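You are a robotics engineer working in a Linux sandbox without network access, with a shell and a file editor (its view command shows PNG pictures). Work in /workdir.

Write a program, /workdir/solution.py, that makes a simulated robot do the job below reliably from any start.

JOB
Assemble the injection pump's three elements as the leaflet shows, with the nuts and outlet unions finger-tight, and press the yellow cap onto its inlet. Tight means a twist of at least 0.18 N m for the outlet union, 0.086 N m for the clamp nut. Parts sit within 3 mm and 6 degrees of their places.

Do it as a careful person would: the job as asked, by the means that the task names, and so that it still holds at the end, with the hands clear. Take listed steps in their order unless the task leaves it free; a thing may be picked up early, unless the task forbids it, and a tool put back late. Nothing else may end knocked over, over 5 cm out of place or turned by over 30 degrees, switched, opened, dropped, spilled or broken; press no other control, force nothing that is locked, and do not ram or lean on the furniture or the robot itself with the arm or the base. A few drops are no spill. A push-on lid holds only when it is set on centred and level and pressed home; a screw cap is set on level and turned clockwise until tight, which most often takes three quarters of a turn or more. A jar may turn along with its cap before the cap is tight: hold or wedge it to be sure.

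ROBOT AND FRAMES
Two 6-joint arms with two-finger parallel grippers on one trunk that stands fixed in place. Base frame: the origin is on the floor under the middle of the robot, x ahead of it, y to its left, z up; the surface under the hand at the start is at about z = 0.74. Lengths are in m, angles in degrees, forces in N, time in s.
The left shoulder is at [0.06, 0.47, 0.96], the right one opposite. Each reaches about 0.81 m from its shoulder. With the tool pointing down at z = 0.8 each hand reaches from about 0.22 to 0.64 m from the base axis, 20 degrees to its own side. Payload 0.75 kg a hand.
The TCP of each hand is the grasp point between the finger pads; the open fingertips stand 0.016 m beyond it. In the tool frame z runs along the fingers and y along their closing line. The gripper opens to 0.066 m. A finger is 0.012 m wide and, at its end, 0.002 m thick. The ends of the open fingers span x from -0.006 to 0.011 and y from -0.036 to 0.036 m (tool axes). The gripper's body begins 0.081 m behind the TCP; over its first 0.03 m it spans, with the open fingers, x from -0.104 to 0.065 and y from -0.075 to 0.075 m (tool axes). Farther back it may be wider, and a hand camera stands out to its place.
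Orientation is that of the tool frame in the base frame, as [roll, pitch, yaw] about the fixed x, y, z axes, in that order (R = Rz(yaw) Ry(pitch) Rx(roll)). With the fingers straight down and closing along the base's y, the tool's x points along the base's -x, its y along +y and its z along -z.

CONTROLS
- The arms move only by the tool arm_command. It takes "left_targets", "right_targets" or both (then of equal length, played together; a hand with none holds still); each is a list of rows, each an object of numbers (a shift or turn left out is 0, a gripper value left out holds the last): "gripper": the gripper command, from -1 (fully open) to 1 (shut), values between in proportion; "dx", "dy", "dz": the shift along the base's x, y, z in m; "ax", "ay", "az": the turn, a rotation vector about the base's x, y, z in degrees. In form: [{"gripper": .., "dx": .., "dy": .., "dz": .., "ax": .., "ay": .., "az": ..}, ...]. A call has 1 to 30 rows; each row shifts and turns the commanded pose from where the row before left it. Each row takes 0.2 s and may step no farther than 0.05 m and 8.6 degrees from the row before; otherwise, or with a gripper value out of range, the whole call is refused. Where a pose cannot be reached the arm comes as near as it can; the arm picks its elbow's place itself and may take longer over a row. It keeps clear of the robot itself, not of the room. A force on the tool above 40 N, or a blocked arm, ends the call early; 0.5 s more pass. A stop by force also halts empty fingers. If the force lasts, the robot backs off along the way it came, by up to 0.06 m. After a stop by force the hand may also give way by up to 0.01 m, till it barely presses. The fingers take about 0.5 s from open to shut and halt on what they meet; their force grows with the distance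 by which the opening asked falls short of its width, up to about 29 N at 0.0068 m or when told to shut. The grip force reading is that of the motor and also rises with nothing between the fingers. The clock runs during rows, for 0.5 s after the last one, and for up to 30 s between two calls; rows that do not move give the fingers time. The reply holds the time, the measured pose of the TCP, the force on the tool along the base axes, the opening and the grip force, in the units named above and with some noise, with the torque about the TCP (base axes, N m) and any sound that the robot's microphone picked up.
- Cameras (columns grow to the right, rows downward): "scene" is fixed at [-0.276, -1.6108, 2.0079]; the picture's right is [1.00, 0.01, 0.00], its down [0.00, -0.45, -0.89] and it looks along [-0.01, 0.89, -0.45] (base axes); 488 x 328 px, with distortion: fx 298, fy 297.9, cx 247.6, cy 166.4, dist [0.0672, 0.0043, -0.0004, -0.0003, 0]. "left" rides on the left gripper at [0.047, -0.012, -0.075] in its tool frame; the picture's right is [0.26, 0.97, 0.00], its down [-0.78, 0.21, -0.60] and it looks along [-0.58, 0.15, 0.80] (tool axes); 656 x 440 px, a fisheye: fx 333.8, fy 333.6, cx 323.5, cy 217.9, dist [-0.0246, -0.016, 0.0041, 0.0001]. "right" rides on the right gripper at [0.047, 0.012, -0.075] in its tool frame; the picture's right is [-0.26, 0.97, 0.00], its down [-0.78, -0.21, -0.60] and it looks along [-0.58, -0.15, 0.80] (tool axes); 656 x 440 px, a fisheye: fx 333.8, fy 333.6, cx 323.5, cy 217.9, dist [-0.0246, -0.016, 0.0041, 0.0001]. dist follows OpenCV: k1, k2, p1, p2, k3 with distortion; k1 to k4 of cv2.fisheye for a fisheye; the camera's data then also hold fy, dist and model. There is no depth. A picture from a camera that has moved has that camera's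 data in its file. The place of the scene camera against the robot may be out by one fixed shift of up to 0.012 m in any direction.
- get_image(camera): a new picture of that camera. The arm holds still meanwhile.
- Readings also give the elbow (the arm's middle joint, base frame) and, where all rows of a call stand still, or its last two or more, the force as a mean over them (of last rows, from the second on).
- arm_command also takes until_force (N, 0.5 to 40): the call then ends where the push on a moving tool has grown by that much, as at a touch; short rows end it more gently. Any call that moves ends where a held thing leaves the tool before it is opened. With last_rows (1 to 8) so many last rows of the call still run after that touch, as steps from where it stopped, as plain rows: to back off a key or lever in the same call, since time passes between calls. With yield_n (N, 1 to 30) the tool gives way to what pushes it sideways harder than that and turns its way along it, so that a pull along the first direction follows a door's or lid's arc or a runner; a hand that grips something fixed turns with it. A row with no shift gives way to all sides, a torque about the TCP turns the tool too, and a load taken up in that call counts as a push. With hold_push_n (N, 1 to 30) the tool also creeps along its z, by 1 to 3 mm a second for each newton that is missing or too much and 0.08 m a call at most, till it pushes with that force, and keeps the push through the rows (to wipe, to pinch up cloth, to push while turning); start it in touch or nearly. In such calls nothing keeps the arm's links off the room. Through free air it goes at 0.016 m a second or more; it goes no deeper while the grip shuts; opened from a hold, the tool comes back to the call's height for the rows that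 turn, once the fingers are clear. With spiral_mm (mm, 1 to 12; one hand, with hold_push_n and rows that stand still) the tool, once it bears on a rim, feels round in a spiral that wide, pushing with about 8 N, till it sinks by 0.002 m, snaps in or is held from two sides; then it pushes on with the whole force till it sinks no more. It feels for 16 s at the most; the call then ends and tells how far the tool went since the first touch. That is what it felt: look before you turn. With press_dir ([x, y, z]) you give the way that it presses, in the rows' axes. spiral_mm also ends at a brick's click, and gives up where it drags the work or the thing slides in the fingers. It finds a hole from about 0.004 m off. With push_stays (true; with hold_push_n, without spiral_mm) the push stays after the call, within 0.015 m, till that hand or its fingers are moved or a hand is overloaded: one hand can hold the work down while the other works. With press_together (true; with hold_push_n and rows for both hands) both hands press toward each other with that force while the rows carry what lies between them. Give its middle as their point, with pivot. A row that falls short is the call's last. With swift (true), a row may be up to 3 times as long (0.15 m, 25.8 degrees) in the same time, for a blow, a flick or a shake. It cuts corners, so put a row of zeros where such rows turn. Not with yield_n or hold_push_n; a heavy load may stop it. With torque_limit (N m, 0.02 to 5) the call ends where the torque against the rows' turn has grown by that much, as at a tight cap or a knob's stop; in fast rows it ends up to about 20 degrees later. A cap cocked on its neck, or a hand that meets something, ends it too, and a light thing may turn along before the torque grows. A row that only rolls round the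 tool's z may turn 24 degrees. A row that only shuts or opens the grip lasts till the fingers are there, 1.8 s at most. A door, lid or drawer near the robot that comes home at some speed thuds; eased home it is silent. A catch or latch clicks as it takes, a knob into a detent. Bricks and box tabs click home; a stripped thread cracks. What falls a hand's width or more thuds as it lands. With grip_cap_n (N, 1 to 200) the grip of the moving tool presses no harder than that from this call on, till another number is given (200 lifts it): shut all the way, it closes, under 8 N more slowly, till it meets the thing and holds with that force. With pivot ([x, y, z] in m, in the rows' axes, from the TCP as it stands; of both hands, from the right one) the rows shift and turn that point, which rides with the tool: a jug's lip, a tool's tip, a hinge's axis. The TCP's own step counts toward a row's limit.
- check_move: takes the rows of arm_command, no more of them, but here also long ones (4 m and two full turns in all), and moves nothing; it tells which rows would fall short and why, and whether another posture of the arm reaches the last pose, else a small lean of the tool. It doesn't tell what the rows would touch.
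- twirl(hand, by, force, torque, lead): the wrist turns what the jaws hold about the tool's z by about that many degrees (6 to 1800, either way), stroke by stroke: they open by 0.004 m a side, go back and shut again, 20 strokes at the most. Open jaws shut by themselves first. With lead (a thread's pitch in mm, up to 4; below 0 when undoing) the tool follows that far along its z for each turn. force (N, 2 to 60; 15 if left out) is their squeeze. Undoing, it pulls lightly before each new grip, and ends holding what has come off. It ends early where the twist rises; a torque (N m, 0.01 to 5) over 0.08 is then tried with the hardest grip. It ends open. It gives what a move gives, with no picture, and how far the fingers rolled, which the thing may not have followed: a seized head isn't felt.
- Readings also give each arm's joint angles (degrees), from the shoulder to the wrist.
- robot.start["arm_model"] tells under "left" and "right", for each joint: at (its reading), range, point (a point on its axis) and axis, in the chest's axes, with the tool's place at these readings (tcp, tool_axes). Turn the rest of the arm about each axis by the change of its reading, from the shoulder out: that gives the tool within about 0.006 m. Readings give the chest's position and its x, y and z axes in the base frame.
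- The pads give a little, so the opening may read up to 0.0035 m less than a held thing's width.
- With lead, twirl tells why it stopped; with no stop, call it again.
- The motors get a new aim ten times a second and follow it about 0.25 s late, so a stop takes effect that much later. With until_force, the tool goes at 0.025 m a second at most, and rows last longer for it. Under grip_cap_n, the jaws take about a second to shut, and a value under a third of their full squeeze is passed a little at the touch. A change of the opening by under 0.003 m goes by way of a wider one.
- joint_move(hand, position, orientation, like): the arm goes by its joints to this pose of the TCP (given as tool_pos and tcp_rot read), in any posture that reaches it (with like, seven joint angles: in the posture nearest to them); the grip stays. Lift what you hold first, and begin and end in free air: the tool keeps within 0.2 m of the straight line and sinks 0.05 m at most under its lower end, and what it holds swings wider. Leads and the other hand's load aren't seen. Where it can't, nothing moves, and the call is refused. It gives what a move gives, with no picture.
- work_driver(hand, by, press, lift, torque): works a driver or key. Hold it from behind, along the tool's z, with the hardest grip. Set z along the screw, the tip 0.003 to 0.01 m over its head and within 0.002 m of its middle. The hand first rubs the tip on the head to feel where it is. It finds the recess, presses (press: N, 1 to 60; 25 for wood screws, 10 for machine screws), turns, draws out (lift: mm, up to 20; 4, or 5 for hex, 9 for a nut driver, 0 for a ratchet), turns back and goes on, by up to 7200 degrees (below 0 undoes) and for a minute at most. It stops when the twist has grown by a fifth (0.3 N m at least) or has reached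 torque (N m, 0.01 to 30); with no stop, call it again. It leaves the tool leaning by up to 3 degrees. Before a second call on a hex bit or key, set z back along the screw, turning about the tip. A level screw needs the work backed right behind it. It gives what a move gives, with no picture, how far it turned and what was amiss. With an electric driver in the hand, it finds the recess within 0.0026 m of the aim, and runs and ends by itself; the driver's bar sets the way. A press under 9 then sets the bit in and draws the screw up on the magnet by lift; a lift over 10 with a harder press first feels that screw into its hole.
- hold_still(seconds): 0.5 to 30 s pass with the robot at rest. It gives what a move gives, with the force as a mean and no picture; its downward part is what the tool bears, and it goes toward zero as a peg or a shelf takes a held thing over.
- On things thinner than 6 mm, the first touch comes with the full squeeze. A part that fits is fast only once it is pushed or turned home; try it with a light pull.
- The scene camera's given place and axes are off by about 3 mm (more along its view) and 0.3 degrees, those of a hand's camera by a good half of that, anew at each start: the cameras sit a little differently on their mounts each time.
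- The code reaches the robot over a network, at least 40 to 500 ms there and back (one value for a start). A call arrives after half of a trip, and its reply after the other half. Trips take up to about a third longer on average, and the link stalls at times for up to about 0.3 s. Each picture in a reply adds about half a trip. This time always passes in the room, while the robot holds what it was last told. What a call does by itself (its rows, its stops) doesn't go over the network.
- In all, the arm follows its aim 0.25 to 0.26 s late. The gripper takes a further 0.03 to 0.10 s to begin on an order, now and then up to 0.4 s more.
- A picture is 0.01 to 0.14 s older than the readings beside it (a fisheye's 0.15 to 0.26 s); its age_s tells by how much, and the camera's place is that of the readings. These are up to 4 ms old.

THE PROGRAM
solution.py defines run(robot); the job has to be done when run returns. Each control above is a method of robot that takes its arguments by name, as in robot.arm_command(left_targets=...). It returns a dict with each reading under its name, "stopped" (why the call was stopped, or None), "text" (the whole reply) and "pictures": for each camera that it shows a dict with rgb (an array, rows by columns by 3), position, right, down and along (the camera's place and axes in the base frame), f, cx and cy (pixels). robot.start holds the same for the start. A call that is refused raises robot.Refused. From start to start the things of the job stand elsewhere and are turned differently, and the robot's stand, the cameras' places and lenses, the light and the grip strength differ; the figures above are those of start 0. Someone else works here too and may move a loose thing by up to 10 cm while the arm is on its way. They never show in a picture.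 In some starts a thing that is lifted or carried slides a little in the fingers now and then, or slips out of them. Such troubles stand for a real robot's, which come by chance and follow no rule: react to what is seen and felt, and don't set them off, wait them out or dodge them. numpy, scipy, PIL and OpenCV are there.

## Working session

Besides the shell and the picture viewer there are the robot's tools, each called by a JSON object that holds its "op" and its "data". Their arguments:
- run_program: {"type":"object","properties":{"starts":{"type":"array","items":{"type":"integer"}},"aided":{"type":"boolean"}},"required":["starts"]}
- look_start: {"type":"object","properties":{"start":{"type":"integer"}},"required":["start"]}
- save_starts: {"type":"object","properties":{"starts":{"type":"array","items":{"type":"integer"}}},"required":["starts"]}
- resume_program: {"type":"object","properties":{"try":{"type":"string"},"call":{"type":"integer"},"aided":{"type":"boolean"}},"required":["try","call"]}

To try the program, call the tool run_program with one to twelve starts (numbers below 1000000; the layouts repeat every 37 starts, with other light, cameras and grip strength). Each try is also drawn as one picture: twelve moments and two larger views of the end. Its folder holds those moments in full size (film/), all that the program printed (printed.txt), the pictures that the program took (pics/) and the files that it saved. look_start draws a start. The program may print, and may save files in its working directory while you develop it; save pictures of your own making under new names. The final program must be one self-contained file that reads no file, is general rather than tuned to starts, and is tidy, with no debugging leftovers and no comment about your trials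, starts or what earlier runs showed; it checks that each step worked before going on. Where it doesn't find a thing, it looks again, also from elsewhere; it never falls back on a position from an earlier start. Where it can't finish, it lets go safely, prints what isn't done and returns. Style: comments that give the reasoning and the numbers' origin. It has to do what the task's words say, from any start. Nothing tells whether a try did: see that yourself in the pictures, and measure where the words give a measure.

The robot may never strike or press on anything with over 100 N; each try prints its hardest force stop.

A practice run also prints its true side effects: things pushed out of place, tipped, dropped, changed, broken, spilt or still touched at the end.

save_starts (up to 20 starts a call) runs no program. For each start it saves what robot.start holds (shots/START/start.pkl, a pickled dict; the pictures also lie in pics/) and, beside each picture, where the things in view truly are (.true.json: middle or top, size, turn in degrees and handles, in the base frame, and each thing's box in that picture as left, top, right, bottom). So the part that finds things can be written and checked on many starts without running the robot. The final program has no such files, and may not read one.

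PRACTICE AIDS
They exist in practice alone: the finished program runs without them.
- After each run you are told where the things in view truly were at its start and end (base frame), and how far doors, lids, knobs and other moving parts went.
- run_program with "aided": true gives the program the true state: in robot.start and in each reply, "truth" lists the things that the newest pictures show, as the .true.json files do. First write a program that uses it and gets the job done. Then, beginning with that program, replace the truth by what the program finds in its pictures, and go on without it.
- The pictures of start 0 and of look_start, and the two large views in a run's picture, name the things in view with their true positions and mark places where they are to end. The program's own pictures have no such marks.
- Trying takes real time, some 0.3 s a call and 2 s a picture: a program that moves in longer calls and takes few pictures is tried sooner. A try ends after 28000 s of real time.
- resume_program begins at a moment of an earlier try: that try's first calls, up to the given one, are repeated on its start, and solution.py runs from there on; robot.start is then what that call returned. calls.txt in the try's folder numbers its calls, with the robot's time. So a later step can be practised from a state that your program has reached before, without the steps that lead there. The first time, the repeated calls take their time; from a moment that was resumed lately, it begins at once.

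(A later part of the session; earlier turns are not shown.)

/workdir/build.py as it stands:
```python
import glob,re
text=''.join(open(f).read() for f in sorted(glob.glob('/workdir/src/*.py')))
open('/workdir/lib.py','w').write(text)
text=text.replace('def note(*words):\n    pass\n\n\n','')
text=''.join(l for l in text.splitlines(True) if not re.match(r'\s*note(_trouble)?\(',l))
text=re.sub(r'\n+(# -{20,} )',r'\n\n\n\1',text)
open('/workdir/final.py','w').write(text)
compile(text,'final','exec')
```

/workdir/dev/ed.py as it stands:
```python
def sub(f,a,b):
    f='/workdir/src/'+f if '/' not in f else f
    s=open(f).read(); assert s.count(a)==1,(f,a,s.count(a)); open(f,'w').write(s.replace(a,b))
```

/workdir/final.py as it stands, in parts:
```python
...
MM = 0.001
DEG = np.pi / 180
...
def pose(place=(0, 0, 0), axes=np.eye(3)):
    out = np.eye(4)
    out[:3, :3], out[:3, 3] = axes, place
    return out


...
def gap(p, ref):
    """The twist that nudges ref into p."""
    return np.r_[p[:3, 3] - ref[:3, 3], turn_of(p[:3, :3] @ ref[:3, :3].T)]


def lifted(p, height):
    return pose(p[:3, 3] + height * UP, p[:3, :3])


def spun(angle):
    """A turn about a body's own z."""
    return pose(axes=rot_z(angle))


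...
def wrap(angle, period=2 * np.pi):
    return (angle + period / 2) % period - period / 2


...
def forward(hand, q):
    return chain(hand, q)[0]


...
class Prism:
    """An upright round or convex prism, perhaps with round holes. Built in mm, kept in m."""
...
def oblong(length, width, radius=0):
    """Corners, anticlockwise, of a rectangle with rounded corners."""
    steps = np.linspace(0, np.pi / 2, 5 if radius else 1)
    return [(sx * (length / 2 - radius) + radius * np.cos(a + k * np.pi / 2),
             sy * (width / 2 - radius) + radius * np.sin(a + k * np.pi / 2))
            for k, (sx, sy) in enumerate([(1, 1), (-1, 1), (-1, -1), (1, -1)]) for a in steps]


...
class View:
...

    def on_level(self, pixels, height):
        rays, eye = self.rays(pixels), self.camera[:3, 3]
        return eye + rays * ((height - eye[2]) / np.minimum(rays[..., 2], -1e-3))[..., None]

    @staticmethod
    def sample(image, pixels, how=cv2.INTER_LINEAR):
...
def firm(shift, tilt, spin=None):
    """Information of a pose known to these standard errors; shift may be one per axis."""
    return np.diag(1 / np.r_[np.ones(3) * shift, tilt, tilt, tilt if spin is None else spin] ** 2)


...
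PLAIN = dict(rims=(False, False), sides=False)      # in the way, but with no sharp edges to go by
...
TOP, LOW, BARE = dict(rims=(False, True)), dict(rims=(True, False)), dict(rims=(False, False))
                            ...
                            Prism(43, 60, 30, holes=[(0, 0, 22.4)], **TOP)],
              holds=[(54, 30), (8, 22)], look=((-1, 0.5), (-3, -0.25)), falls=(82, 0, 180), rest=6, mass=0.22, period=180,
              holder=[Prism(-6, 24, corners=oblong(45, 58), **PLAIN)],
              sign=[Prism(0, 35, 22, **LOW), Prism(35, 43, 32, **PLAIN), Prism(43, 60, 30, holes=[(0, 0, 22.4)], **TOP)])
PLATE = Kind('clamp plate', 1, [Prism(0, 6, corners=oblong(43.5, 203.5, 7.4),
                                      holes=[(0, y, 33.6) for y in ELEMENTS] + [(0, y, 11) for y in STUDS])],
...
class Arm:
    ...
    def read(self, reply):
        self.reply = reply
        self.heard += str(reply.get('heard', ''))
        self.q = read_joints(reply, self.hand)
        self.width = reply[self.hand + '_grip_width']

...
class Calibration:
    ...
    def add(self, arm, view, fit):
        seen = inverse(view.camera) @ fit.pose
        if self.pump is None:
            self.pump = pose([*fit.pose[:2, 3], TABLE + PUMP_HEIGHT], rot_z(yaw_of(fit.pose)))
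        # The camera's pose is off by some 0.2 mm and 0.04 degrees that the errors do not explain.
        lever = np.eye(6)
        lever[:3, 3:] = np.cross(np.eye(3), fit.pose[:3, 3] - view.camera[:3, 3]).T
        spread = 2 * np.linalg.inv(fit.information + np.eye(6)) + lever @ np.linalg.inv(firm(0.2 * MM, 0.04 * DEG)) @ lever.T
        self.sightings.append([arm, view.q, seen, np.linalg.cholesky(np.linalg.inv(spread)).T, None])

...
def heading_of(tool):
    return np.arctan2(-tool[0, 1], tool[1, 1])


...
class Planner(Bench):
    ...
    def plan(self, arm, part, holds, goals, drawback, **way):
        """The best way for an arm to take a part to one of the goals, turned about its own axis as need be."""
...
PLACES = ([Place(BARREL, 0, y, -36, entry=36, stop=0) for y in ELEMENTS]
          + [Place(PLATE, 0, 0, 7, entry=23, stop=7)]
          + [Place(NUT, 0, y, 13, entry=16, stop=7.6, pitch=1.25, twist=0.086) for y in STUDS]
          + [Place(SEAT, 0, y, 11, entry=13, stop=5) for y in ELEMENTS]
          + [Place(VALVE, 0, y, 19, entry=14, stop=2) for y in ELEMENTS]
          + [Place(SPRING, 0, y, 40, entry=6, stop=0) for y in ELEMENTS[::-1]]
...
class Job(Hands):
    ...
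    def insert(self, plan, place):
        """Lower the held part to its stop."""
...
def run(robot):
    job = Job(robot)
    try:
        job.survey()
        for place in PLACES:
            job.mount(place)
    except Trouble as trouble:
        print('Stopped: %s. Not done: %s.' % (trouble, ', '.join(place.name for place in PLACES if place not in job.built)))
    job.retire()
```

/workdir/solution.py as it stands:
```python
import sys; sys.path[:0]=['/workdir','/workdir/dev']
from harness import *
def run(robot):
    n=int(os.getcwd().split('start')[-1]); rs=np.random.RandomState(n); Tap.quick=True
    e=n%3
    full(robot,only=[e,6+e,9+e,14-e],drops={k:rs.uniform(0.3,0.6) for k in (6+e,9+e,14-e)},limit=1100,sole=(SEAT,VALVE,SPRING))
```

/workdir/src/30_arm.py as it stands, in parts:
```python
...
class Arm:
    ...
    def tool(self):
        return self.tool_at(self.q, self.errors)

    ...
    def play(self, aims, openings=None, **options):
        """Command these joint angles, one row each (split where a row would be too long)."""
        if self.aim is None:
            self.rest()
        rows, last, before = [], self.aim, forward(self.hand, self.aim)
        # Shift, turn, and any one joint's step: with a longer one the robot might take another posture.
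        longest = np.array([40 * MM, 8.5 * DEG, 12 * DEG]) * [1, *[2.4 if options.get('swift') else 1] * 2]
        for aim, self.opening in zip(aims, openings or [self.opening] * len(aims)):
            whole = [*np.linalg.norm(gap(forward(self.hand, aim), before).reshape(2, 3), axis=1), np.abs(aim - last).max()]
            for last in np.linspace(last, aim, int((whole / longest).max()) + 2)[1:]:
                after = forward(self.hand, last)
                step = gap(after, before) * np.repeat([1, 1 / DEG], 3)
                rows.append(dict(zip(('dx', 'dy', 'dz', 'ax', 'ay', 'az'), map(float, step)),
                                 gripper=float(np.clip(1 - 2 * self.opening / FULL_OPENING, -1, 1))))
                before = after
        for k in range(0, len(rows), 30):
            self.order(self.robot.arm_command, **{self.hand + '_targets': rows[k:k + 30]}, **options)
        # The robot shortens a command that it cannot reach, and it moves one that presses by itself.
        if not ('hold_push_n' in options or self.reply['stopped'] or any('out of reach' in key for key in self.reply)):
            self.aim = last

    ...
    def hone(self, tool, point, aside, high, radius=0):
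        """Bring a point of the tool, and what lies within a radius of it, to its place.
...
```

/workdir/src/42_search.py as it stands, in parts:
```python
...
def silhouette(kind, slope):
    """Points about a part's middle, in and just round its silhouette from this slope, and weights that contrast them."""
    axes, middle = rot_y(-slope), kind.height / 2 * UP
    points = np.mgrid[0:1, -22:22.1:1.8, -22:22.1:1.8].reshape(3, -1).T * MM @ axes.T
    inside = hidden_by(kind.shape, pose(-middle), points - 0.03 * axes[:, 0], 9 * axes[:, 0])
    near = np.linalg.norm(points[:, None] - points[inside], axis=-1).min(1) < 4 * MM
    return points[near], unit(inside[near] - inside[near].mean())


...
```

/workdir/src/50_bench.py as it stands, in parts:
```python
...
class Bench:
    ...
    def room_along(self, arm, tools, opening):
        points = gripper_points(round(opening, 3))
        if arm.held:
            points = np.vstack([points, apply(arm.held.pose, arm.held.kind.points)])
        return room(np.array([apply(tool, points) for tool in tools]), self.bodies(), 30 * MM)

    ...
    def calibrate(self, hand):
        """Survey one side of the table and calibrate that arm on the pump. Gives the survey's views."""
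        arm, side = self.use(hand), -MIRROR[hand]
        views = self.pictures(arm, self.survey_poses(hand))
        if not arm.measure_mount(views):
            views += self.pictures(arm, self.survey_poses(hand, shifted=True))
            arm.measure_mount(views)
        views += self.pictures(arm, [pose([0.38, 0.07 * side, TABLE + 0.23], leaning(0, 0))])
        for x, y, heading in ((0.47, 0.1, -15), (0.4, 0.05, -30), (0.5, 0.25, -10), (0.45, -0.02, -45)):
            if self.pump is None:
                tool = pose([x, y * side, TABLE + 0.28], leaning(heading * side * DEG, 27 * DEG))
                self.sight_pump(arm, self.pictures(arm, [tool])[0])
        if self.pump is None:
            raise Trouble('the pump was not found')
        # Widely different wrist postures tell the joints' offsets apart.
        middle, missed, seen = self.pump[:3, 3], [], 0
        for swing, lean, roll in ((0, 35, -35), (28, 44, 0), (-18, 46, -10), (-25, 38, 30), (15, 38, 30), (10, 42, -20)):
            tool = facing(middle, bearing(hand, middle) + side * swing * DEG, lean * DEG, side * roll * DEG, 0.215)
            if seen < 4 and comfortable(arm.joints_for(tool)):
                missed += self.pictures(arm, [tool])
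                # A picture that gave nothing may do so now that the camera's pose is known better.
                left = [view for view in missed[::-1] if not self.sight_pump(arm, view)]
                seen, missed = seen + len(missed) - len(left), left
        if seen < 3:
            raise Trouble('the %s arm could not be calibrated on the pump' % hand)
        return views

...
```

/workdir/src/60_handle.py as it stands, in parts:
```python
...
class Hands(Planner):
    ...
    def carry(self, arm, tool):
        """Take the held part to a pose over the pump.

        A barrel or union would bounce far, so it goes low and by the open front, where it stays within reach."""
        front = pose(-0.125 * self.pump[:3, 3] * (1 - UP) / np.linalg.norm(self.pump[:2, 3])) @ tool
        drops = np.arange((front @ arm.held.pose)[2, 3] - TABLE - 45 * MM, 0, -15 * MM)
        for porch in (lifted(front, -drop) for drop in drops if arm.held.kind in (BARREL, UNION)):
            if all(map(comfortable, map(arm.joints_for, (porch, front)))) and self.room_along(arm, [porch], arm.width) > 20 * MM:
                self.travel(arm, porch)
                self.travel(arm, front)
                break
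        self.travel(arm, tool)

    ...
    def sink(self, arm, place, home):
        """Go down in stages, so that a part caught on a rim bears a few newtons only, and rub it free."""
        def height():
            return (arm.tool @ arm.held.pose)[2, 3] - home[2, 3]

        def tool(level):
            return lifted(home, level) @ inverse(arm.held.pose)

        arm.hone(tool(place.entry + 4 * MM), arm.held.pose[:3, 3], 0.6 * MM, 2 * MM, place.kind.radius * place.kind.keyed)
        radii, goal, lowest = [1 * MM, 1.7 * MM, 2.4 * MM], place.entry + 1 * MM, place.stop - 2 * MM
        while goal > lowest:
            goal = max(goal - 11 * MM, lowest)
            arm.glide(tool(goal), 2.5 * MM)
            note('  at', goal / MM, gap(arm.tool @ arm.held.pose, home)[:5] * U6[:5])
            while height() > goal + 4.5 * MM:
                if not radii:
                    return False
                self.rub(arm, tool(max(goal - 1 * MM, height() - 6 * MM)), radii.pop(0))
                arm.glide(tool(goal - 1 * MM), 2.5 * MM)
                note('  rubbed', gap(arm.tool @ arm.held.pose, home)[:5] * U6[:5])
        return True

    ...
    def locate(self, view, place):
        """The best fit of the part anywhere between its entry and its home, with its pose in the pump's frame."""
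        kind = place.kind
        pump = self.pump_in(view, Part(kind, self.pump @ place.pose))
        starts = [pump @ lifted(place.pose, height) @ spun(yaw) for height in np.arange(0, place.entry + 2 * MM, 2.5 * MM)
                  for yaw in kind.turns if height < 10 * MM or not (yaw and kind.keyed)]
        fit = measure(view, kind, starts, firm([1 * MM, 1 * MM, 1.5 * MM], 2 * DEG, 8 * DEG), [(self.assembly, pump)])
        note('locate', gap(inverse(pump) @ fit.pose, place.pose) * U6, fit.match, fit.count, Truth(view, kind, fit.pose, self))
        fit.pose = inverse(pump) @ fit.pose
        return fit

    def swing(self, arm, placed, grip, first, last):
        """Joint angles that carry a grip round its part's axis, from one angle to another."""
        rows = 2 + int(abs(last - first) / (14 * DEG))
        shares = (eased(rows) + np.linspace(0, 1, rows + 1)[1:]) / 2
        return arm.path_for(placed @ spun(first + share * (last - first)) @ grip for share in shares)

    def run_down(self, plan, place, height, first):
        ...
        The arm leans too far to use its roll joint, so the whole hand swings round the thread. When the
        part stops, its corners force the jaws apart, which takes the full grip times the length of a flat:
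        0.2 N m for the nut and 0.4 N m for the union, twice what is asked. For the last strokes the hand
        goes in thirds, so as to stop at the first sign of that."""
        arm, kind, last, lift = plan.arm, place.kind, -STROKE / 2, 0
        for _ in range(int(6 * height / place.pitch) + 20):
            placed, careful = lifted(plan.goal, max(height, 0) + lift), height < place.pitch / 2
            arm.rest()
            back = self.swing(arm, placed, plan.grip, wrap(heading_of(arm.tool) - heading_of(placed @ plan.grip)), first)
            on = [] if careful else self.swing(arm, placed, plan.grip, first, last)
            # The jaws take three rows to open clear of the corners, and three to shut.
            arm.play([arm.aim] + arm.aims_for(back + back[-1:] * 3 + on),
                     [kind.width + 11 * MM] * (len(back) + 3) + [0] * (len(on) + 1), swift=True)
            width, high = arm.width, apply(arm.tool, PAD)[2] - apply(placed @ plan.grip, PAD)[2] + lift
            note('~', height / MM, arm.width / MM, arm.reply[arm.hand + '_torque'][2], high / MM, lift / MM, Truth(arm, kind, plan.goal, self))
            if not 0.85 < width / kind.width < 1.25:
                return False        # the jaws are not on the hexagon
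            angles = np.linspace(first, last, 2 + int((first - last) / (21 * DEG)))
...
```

```bash
cd /workdir && python3 - <<'EOF'
import sys
sys.path.insert(0,'dev')
from ed import sub
sub('26_models.py',"""falls=(82, 0, 180), rest=6, mass=0.22, period=180,
              holder=[Prism(-6, 24, corners=oblong(45, 58), **PLAIN)],
              sign=[Prism(0, 35, 22, **LOW), Prism(35, 43, 32, **PLAIN), Prism(43, 60, 30, holes=[(0, 0, 22.4)], **TOP)])""",
"""falls=(82, 0, 180), rest=6, mass=0.22,
              period=180, holder=[Prism(-6, 24, corners=oblong(45, 58), **PLAIN)],
              sign=[Prism(0, 35, 22, **LOW), Prism(35, 43, 32, **PLAIN),
                    Prism(43, 60, 30, holes=[(0, 0, 22.4)], **TOP)])""")
sub('30_arm.py',"""            whole = [*np.linalg.norm(gap(forward(self.hand, aim), before).reshape(2, 3), axis=1), np.abs(aim - last).max()]
""","""            twist = gap(forward(self.hand, aim), before)
            whole = [*np.linalg.norm(twist.reshape(2, 3), axis=1), np.abs(aim - last).max()]
""")
sub('40_calib.py',"""        spread = 2 * np.linalg.inv(fit.information + np.eye(6)) + lever @ np.linalg.inv(firm(0.2 * MM, 0.04 * DEG)) @ lever.T
""","""        spread = (2 * np.linalg.inv(fit.information + np.eye(6))
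                  + lever @ np.linalg.inv(firm(0.2 * MM, 0.04 * DEG)) @ lever.T)
""")
sub('42_search.py','''"""Points about a part's middle, in and just round its silhouette from this slope, and weights that contrast them."""''',
'''"""Points in and just round a part's silhouette, seen from this slope, with weights that contrast the two."""''')
sub('50_bench.py',"""        for swing, lean, roll in ((0, 35, -35), (28, 44, 0), (-18, 46, -10), (-25, 38, 30), (15, 38, 30), (10, 42, -20)):
""","""        for swing, lean, roll in ((0, 35, -35), (28, 44, 0), (-18, 46, -10), (-25, 38, 30),
                                  (15, 38, 30), (10, 42, -20)):
""")
sub('60_handle.py',"""            if all(map(comfortable, map(arm.joints_for, (porch, front)))) and self.room_along(arm, [porch], arm.width) > 20 * MM:
""","""            if (all(map(comfortable, map(arm.joints_for, (porch, front))))
                    and self.room_along(arm, [porch], arm.width) > 20 * MM):
""")
sub('60_handle.py',"""        arm.hone(tool(place.entry + 4 * MM), arm.held.pose[:3, 3], 0.6 * MM, 2 * MM, place.kind.radius * place.kind.keyed)
""","""        arm.hone(tool(place.entry + 4 * MM), arm.held.pose[:3, 3], 0.6 * MM, 2 * MM,
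                 place.kind.radius * place.kind.keyed)
""")
sub('60_handle.py',"""        starts = [pump @ lifted(place.pose, height) @ spun(yaw) for height in np.arange(0, place.entry + 2 * MM, 2.5 * MM)
""","""        starts = [pump @ lifted(place.pose, height) @ spun(yaw)
                  for height in np.arange(0, place.entry + 2 * MM, 2.5 * MM)
""")
sub('60_handle.py',"""            back = self.swing(arm, placed, plan.grip, wrap(heading_of(arm.tool) - heading_of(placed @ plan.grip)), first)
""","""            now = wrap(heading_of(arm.tool) - heading_of(placed @ plan.grip))
            back = self.swing(arm, placed, plan.grip, now, first)
""")
sub('70_job.py',"""        print('Stopped: %s. Not done: %s.' % (trouble, ', '.join(place.name for place in PLACES if place not in job.built)))
""","""        left = [place.name for place in PLACES if place not in job.built]
        print('Stopped: %s. Not done: %s.' % (trouble, ', '.join(left)))
""")
EOF
python3 build.py && awk 'length>120' final.py | wc -l; grep -n "now\b" src/60_handle.py; sed -n 690,1000p final.py
```

```text
0
233:        height: about how far it has to go. first: the angle at which the jaws now meet its flats.
242:            now = wrap(heading_of(arm.tool) - heading_of(placed @ plan.grip))
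243:            back = self.swing(arm, placed, plan.grip, now, first)

class Arm:
    """One arm: its readings, their calibration, and moves that make up for the joints' friction."""

    def __init__(self, robot, hand):
        self.robot, self.hand = robot, hand
        self.errors = np.zeros(15)      # joint offsets, shift of the shoulder, twist of the gripper
        self.heard = ''                 # sounds since this was last cleared
        self.read(robot.start)
        self.aim = None                 # commanded joint angles, while they are known
        self.read_mount = inverse(forward(hand, self.q)) @ read_camera(robot.start['pictures'][hand])
        self.mount = self.read_mount    # the camera's true place on the gripper
        self.opening = FULL_OPENING     # as commanded
        self.trim = np.zeros(6)         # sag that the model misses in this posture, with this load
        self.held = None                # the part in the jaws, with its pose in the tool frame
        self.parked = False

    def read(self, reply):
        self.reply = reply
        self.heard += str(reply.get('heard', ''))
        self.q = read_joints(reply, self.hand)
        self.width = reply[self.hand + '_grip_width']

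    def tool_at(self, q, errors):
        return pose(errors[6:9]) @ forward(self.hand, q + errors[:6]) @ nudge(np.eye(4), errors[9:])

    @property
    def tool(self):
        return self.tool_at(self.q, self.errors)

    def joints_for(self, tool):
        """The readings at which the tool truly has this pose, or None beyond reach."""
        q = backward(self.hand, pose(-self.errors[6:9]) @ tool @ inverse(nudge(np.eye(4), self.errors[9:])))
        return None if q is None else q - self.errors[:6]

    def statics(self, q):
        """Per joint, the sag and the half width of the friction band in this posture."""
        def energy(angles):
            tool, elbow, wrist = chain(self.hand, angles)
            return 9.81 * (np.dot(MASSES, [elbow[2], wrist[2], tool[2, 3]]) + burden * apply(tool, centre)[2])

        burden, centre = (self.held.kind.mass, self.held.pose[:3, 3]) if self.held else (0, PAD)
        load = np.array([energy(q) - energy(q + d) for d in np.eye(6) * 1e-5]) / 1e-5
        return SAG * load + self.trim, BAND + BAND_GROWTH * np.abs(load)

    def look(self):
        # A picture is up to 0.26 s older than its readings, so the arm must have come to rest.
        self.rest()
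        picture = self.robot.get_image(camera=self.hand)['pictures'][self.hand]
        # The arm may creep on after a move, and the picture's own data are the newest reading.
        self.q = refine_joints(self.hand, self.q, read_camera(picture) @ inverse(self.read_mount))
        view = View(picture, self.tool @ self.mount)
        view.q = self.q
        self.mask_fingers(view)
        return view

    def mask_fingers(self, view):
        view.uncover()
        for hull in finger_hulls(self.width):
            view.cover(apply(inverse(self.mount), hull), 3)

    def measure_mount(self, views):
        """Find the camera's true place from the open fingers, which stay sharp in a blend of pictures."""
        blend = View(dict(views[0].picture, rgb=np.mean([view.rgb for view in views], 0)), self.read_mount)
        fits = [Fit([blend], finger_edges(FULL_OPENING), pose(shift), firm(2.5 * MM, 0.15 * DEG), centre=np.eye(4))
                for shift in itertools.product((-2.4 * MM, 0, 2.4 * MM), repeat=3)]
        best = max(fits, key=lambda fit: fit.match)
        self.mount = inverse(best.pose) @ self.read_mount
        for view in views:
            view.camera = self.tool_at(view.q, self.errors) @ self.mount
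            self.mask_fingers(view)
        return best.match > 0.8

    def order(self, control, **arguments):
        """Make a call. It is trouble if the call is refused or cut short, or if the jaws lose their part."""
        self.aim, self.parked = None, False
        try:
            self.read(control(**arguments))
        except self.robot.Refused as refusal:
            raise Trouble('a move was refused: %s' % refusal)
        # Jaws that slide off a tight nut end the call too, which is no trouble.
        if self.reply['stopped'] and 'left the tool' not in self.reply['stopped']:
            raise Trouble(self.reply['stopped'])
        self.check_hold()

    def check_hold(self):
        if self.held and (self.width < EMPTY or 'left the tool' in str(self.reply['stopped'])):
            raise Trouble('the %s slipped out' % self.held.kind.name)

    def jump(self, aim):
        """Command joint angles outright. Rows only add to the last command, which no reading gives."""
        tool = forward(self.hand, aim)
        angles = Rotation.from_matrix(tool[:3, :3]).as_euler('xyz', degrees=True)
        self.order(self.robot.joint_move, hand=self.hand, position=list(tool[:3, 3]), orientation=list(angles),
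                   like=list(np.insert(aim / DEG, 2, 0.0)))
        self.aim = aim

    def rest(self):
        """Put each command in the middle of its band, so that the arm stays where it is."""
        try:
            self.jump(self.q - self.statics(self.q)[0])
        except Trouble:
            # Against a joint's stop or a thing this can fail. The command is then at the readings, or near.
            self.aim = self.q
            self.check_hold()

    def play(self, aims, openings=None, **options):
        """Command these joint angles, one row each (split where a row would be too long)."""
        if self.aim is None:
            self.rest()
        rows, last, before = [], self.aim, forward(self.hand, self.aim)
        # Shift, turn, and any one joint's step: with a longer one the robot might take another posture.
        longest = np.array([40 * MM, 8.5 * DEG, 12 * DEG]) * [1, *[2.4 if options.get('swift') else 1] * 2]
        for aim, self.opening in zip(aims, openings or [self.opening] * len(aims)):
            twist = gap(forward(self.hand, aim), before)
            whole = [*np.linalg.norm(twist.reshape(2, 3), axis=1), np.abs(aim - last).max()]
            for last in np.linspace(last, aim, int((whole / longest).max()) + 2)[1:]:
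                after = forward(self.hand, last)
                step = gap(after, before) * np.repeat([1, 1 / DEG], 3)
                rows.append(dict(zip(('dx', 'dy', 'dz', 'ax', 'ay', 'az'), map(float, step)),
                                 gripper=float(np.clip(1 - 2 * self.opening / FULL_OPENING, -1, 1))))
                before = after
        for k in range(0, len(rows), 30):
            self.order(self.robot.arm_command, **{self.hand + '_targets': rows[k:k + 30]}, **options)
        # The robot shortens a command that it cannot reach, and it moves one that presses by itself.
        if not ('hold_push_n' in options or self.reply['stopped'] or any('out of reach' in key for key in self.reply)):
            self.aim = last

    def jaws(self, opening):
        if self.aim is None:
            self.rest()
        self.play([self.aim], [opening])

    def press(self, force):
        self.rest()
        self.play([self.aim] * 8, hold_push_n=force, press_dir=[0, 0, -1])

    def aims_for(self, path, slack=0.03 * DEG):
        """Commands for a run of joint angles: each joint's command leads it in the way it has to go."""
        aims, reached, way = [], self.q, np.zeros(6)
        for q in path:
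            moving = np.abs(q - reached) > slack
            way, reached = np.where(moving, np.sign(q - reached), way), np.where(moving, q, reached)
            sag, band = self.statics(reached)
            aims.append(reached - sag + way * band)
        return aims

    def path_for(self, tools):
        path = [self.joints_for(tool) for tool in tools]
        if any(q is None for q in path):
            raise Trouble('a pose is out of reach')
        return path

    def follow(self, path):
        self.play(self.aims_for(path))

    def glide(self, tool, step=10 * MM):
        """Move along a straight line to a pose, easing in and out."""
        here = self.tool
        whole = gap(tool, here)
        count = int(1.5 * max(np.linalg.norm(whole[:3]) / step, np.linalg.norm(whole[3:]) / (5 * DEG))) + 2
        self.follow(self.path_for(nudge(here, share * whole) for share in eased(count)))

    def steer(self, tool, point, tolerance):
        """Joint angles that bring a point of the tool to a pose nearby, moving as few joints as will do.

        The wrist's joints move the tool in finer steps than the others, at the price of a slight tilt."""
        here = self.tool @ pose(point)
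        slope = np.array([gap(self.tool_at(self.q + d, self.errors) @ pose(point), here)
                          for d in np.eye(6) * 1e-5]).T / 1e-5 / tolerance[:, None]
        miss = gap(tool @ pose(point), here) / tolerance
        for joints in ([3, 4, 5], [0, 3, 4, 5], [1, 3, 4, 5], [2, 3, 4, 5], [0, 1, 3, 4, 5], [0, 2, 3, 4, 5]):
            step = np.zeros(6)
            step[joints] = np.linalg.lstsq(slope[:, joints], miss, rcond=None)[0]
            if np.abs(slope @ step - miss).max() < 0.6 and np.abs(step).max() < 3 * DEG:
                return self.q + step
        return self.path_for([tool])[0]

    def hone(self, tool, point, aside, high, radius=0):
        """Bring a point of the tool, and what lies within a radius of it, to its place.

        Every move scatters by 0.5 mm, and a loaded arm may stick or overshoot by 5 mm, so it may take a few."""
        tolerance = np.r_[aside, aside, high, [min(1 * DEG, aside / (radius + MM))] * 3]
        for again in range(4):
            miss = gap(tool @ pose(point), self.tool @ pose(point))
            if again and np.linalg.norm(miss[:3]) > (12 if self.held else 5.4 - 0.8 * again) * MM:
                raise Trouble('the hand has met something')
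            if np.linalg.norm([*miss[:2], miss[5] * radius]) < aside and abs(miss[2]) < high:
                return
            before, goal = self.q, self.steer(tool, point, tolerance)
            self.follow([goal])
            # Part of a miss comes back every time, so a part of it is allowed for from now on.
            self.trim = self.trim + 0.4 * (self.q - goal) * (goal != before)


# ---------------------------------------------------------------- finding the pump, and calibrating on it

def spot_pump(view, expected=None):
    """The pump in a picture from a camera that is only roughly calibrated, or None.

    On a map of the level of its top face, the bores are three dark discs in a bright row."""
    cell, level = 2 * MM, TABLE + PUMP_HEIGHT
    offsets = np.arange(-150, 151) * cell
    grid = np.stack(np.broadcast_arrays(view.camera[0, 3] + offsets[:, None], view.camera[1, 3] + offsets, level), -1)
    pixels = view.project(grid)
    grey, shown = view.sample(view.smooth, pixels).mean(-1), view.shows(pixels).astype(np.float32)
    radius = np.hypot(*np.mgrid[-10:11, -10:11]) * cell

    def mean(low, high):
        kernel = np.float32((radius >= low) & (radius < high))
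        return cv2.filter2D(grey * shown, -1, kernel) / (cv2.filter2D(shown, -1, kernel) + 0.05 * kernel.sum())

    darkness = (mean(15 * MM, 20 * MM) - mean(0, 10 * MM)) * shown
    guesses = []
    for yaw, scale in itertools.product(np.arange(0, 180, 4) * DEG, (0.92, 1.0, 1.08)):
        step = rot_z(yaw)[:2, 1] * ELEMENTS[2] * MM * scale / cell
        row = np.minimum.reduce([cv2.warpAffine(darkness, np.c_[np.eye(2), k * step[::-1]], darkness.shape)
                                 for k in (-1, 0, 1)])
        spot = np.unravel_index(row.argmax(), row.shape)
        # A row that looks longer than it is lies nearer to the camera.
        guesses.append((row[spot], view.camera[:3, 3] + (grid[spot] - view.camera[:3, 3]) / scale, yaw))
    starts = [pose(place, rot_z(yaw + half)) for _, place, yaw in sorted(guesses, key=lambda guess: -guess[0])[:3]
              for half in (0, np.pi)]
    if expected is not None:
        # Closer than the bores are to each other, so that the row cannot be taken one bore off.
        starts = [start for start in starts if np.linalg.norm(gap(start, expected) / np.repeat([0.04, 0.4], 3)) < 1]
        starts.append(expected)
    fits = [Fit([view], PUMP, start, firm(10 * MM, 4 * DEG), reaches=(12, 8, 5, 3, 2, 2)) for start in starts]
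    # The top face is symmetric; the name plate and the inlet add evidence for the right way round.
    best = max(fits, key=lambda fit: (fit.match - 0.35) * fit.count)
    return best if best.sure(0.55, 250) else None


class Calibration:
    """Both arms' errors and the pump's pose, solved together from all sightings of the pump."""

    # Standard errors of an arm: the task gives 2 to 6 degrees at the tool, most of it in the wrist.
    ARM = np.r_[[0.7 * DEG] * 3, [2.5 * DEG] * 3, [1.5 * MM] * 3, [0.7 * MM] * 3, [0.1 * DEG] * 3]
    # The pump stands level on the table, anywhere and turned any way.
    STAND = np.array([1, 1, 3 * MM, 0.05 * DEG, 0.05 * DEG, 1])

    def __init__(self, arms):
        self.arms, self.sightings, self.pump = list(arms), [], None

    def add(self, arm, view, fit):
        seen = inverse(view.camera) @ fit.pose
        if self.pump is None:
            self.pump = pose([*fit.pose[:2, 3], TABLE + PUMP_HEIGHT], rot_z(yaw_of(fit.pose)))
        # The camera's pose is off by some 0.2 mm and 0.04 degrees that the errors do not explain.
        lever = np.eye(6)
        lever[:3, 3:] = np.cross(np.eye(3), fit.pose[:3, 3] - view.camera[:3, 3]).T
        spread = (2 * np.linalg.inv(fit.information + np.eye(6))
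                  + lever @ np.linalg.inv(firm(0.2 * MM, 0.04 * DEG)) @ lever.T)
        self.sightings.append([arm, view.q, seen, np.linalg.cholesky(np.linalg.inv(spread)).T, None])

    def solve(self, afresh=False):
        """Gauss-Newton steps that give less weight to sightings far from the rest."""
        spreads = np.r_[self.ARM, self.ARM, self.STAND]
        for _ in range(5):
            level = pose([*self.pump[:2, 3], TABLE + PUMP_HEIGHT], rot_z(yaw_of(self.pump)))
            rows = [np.diag(1 / spreads)]
            misses = [np.r_[self.arms[0].errors, self.arms[1].errors, gap(self.pump, level)] / spreads]
            for sighting in self.sightings:
                arm, q, seen, whiten, slope = sighting
                here = arm.tool_at(q, arm.errors) @ arm.mount @ seen
                if afresh or slope is None:
                    slope = sighting[4] = np.array([gap(arm.tool_at(q, arm.errors + d) @ arm.mount @ seen, here)
                                                    for d in np.eye(15) * 1e-5]).T / 1e-5
                miss = whiten @ gap(here, self.pump)
                weight = (1 + miss @ miss / 12) ** -0.5
                row = np.zeros((6, 36))
                row[:, 15 * self.arms.index(arm):][:, :15], row[:, 30:] = slope, -np.eye(6)
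                rows.append(weight * whiten @ row)
                misses.append(weight * miss)
            step = -np.linalg.lstsq(np.vstack(rows), np.concatenate(misses), rcond=None)[0]
            for arm, part in zip(self.arms, (step[:15], step[15:30])):
                arm.errors = arm.errors + part
            self.pump = nudge(self.pump, step[30:])


# ---------------------------------------------------------------- finding the parts

def edge_evidence(view, pixels, runs):
    """Summed answer of the edge maps at these edge points, and how many of them are in sight."""
    maps = view.edge_maps
    column, row = np.moveaxis(np.clip(np.rint(pixels).astype(int), 0, np.array(maps.shape[:0:-1]) - 1), -1, 0)
    way = np.rint(np.arctan2(runs[..., 1], runs[..., 0]) * WAYS / np.pi).astype(int) % WAYS
    shown = view.clear[row, column]
    return np.array([(maps[way, row, column] * shown).sum(-1) / 100, shown.sum(-1)]) / pixels.shape[-2]


@functools.lru_cache(None)
def outline(kind, laid_out, slope):
    """Edges of a part taken as round, about its middle, seen from this slope to its end faces."""
    middle, way = kind.height / 2 * UP, rot_y(-slope)[:, 0]
    points, tangents = visible_edges(kind.sign + kind.holder * laid_out, middle + 0.25 * way, 3 * MM)
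    return points - middle, tangents, (points - middle) @ way


@functools.lru_cache(None)
def silhouette(kind, slope):
    """Points in and just round a part's silhouette, seen from this slope, with weights that contrast the two."""
    axes, middle = rot_y(-slope), kind.height / 2 * UP
    points = np.mgrid[0:1, -22:22.1:1.8, -22:22.1:1.8].reshape(3, -1).T * MM @ axes.T
    inside = hidden_by(kind.shape, pose(-middle), points - 0.03 * axes[:, 0], 9 * axes[:, 0])
    near = np.linalg.norm(points[:, None] - points[inside], axis=-1).min(1) < 4 * MM
    return points[near], unit(inside[near] - inside[near].mean())


def gleams(kind, axis):
    """Whether it is a round steel part on its side. That shows highlights rather than edges, but its hue stands out."""
```

```bash
cd /workdir && grep -n -E "Truth|U6|note|truth" final.py; python3 - <<'EOF'
# crude undefined-name check
import ast,builtins,symtable
src=open('/workdir/final.py').read()
top=symtable.symtable(src,'f','exec')
defined={s.get_name() for s in top.get_symbols() if s.is_assigned() or s.is_imported() or s.is_namespace()}
def walk(t):
    for s in t.get_symbols():
        if s.is_global() and s.is_referenced() and s.get_name() not in defined and not hasattr(builtins,s.get_name()): print('undefined',t.get_name(),s.get_name())
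    for c in t.get_children(): walk(c)
walk(top)
import re
for d in sorted(defined):
    if len(re.findall(r'\b'+d+r'\b',src))<2: print('unused',d)
for m in re.findall(r'    def (\w+)',src):
    if len(re.findall(r'\b'+m+r'\b',src))<2: print('unused method',m)
EOF
```

```text
1426:        """Take note of the missing parts that these views show at least so convincingly.
unused method on_level
```

```bash
cd /workdir && grep -n on_level dev/*.py | cut -d: -f1 | sort -u | tr '\n' ' '; python3 - <<'EOF'
import sys
sys.path.insert(0,'dev')
from ed import sub
sub('22_view.py',"""    def on_level(self, pixels, height):
        rays, eye = self.rays(pixels), self.camera[:3, 3]
        return eye + rays * ((height - eye[2]) / np.minimum(rays[..., 2], -1e-3))[..., None]

""","")
EOF
python3 build.py; grep -n "rays(" final.py
```

```text
366:    def rays(self, pixels):
389:        pixels = pixels[self.shows(pixels) & (self.rays(pixels)[:, 2] < -0.45)]
889:    grid = np.stack(np.broadcast_arrays(view.camera[0, 3] + offsets[:, None], view.camera[1, 3] + offsets, level), -1)
```

```bash
cd /workdir && cp final.py solution.py && cp final.py old/final_r1.py
```

```text
(no output)
```

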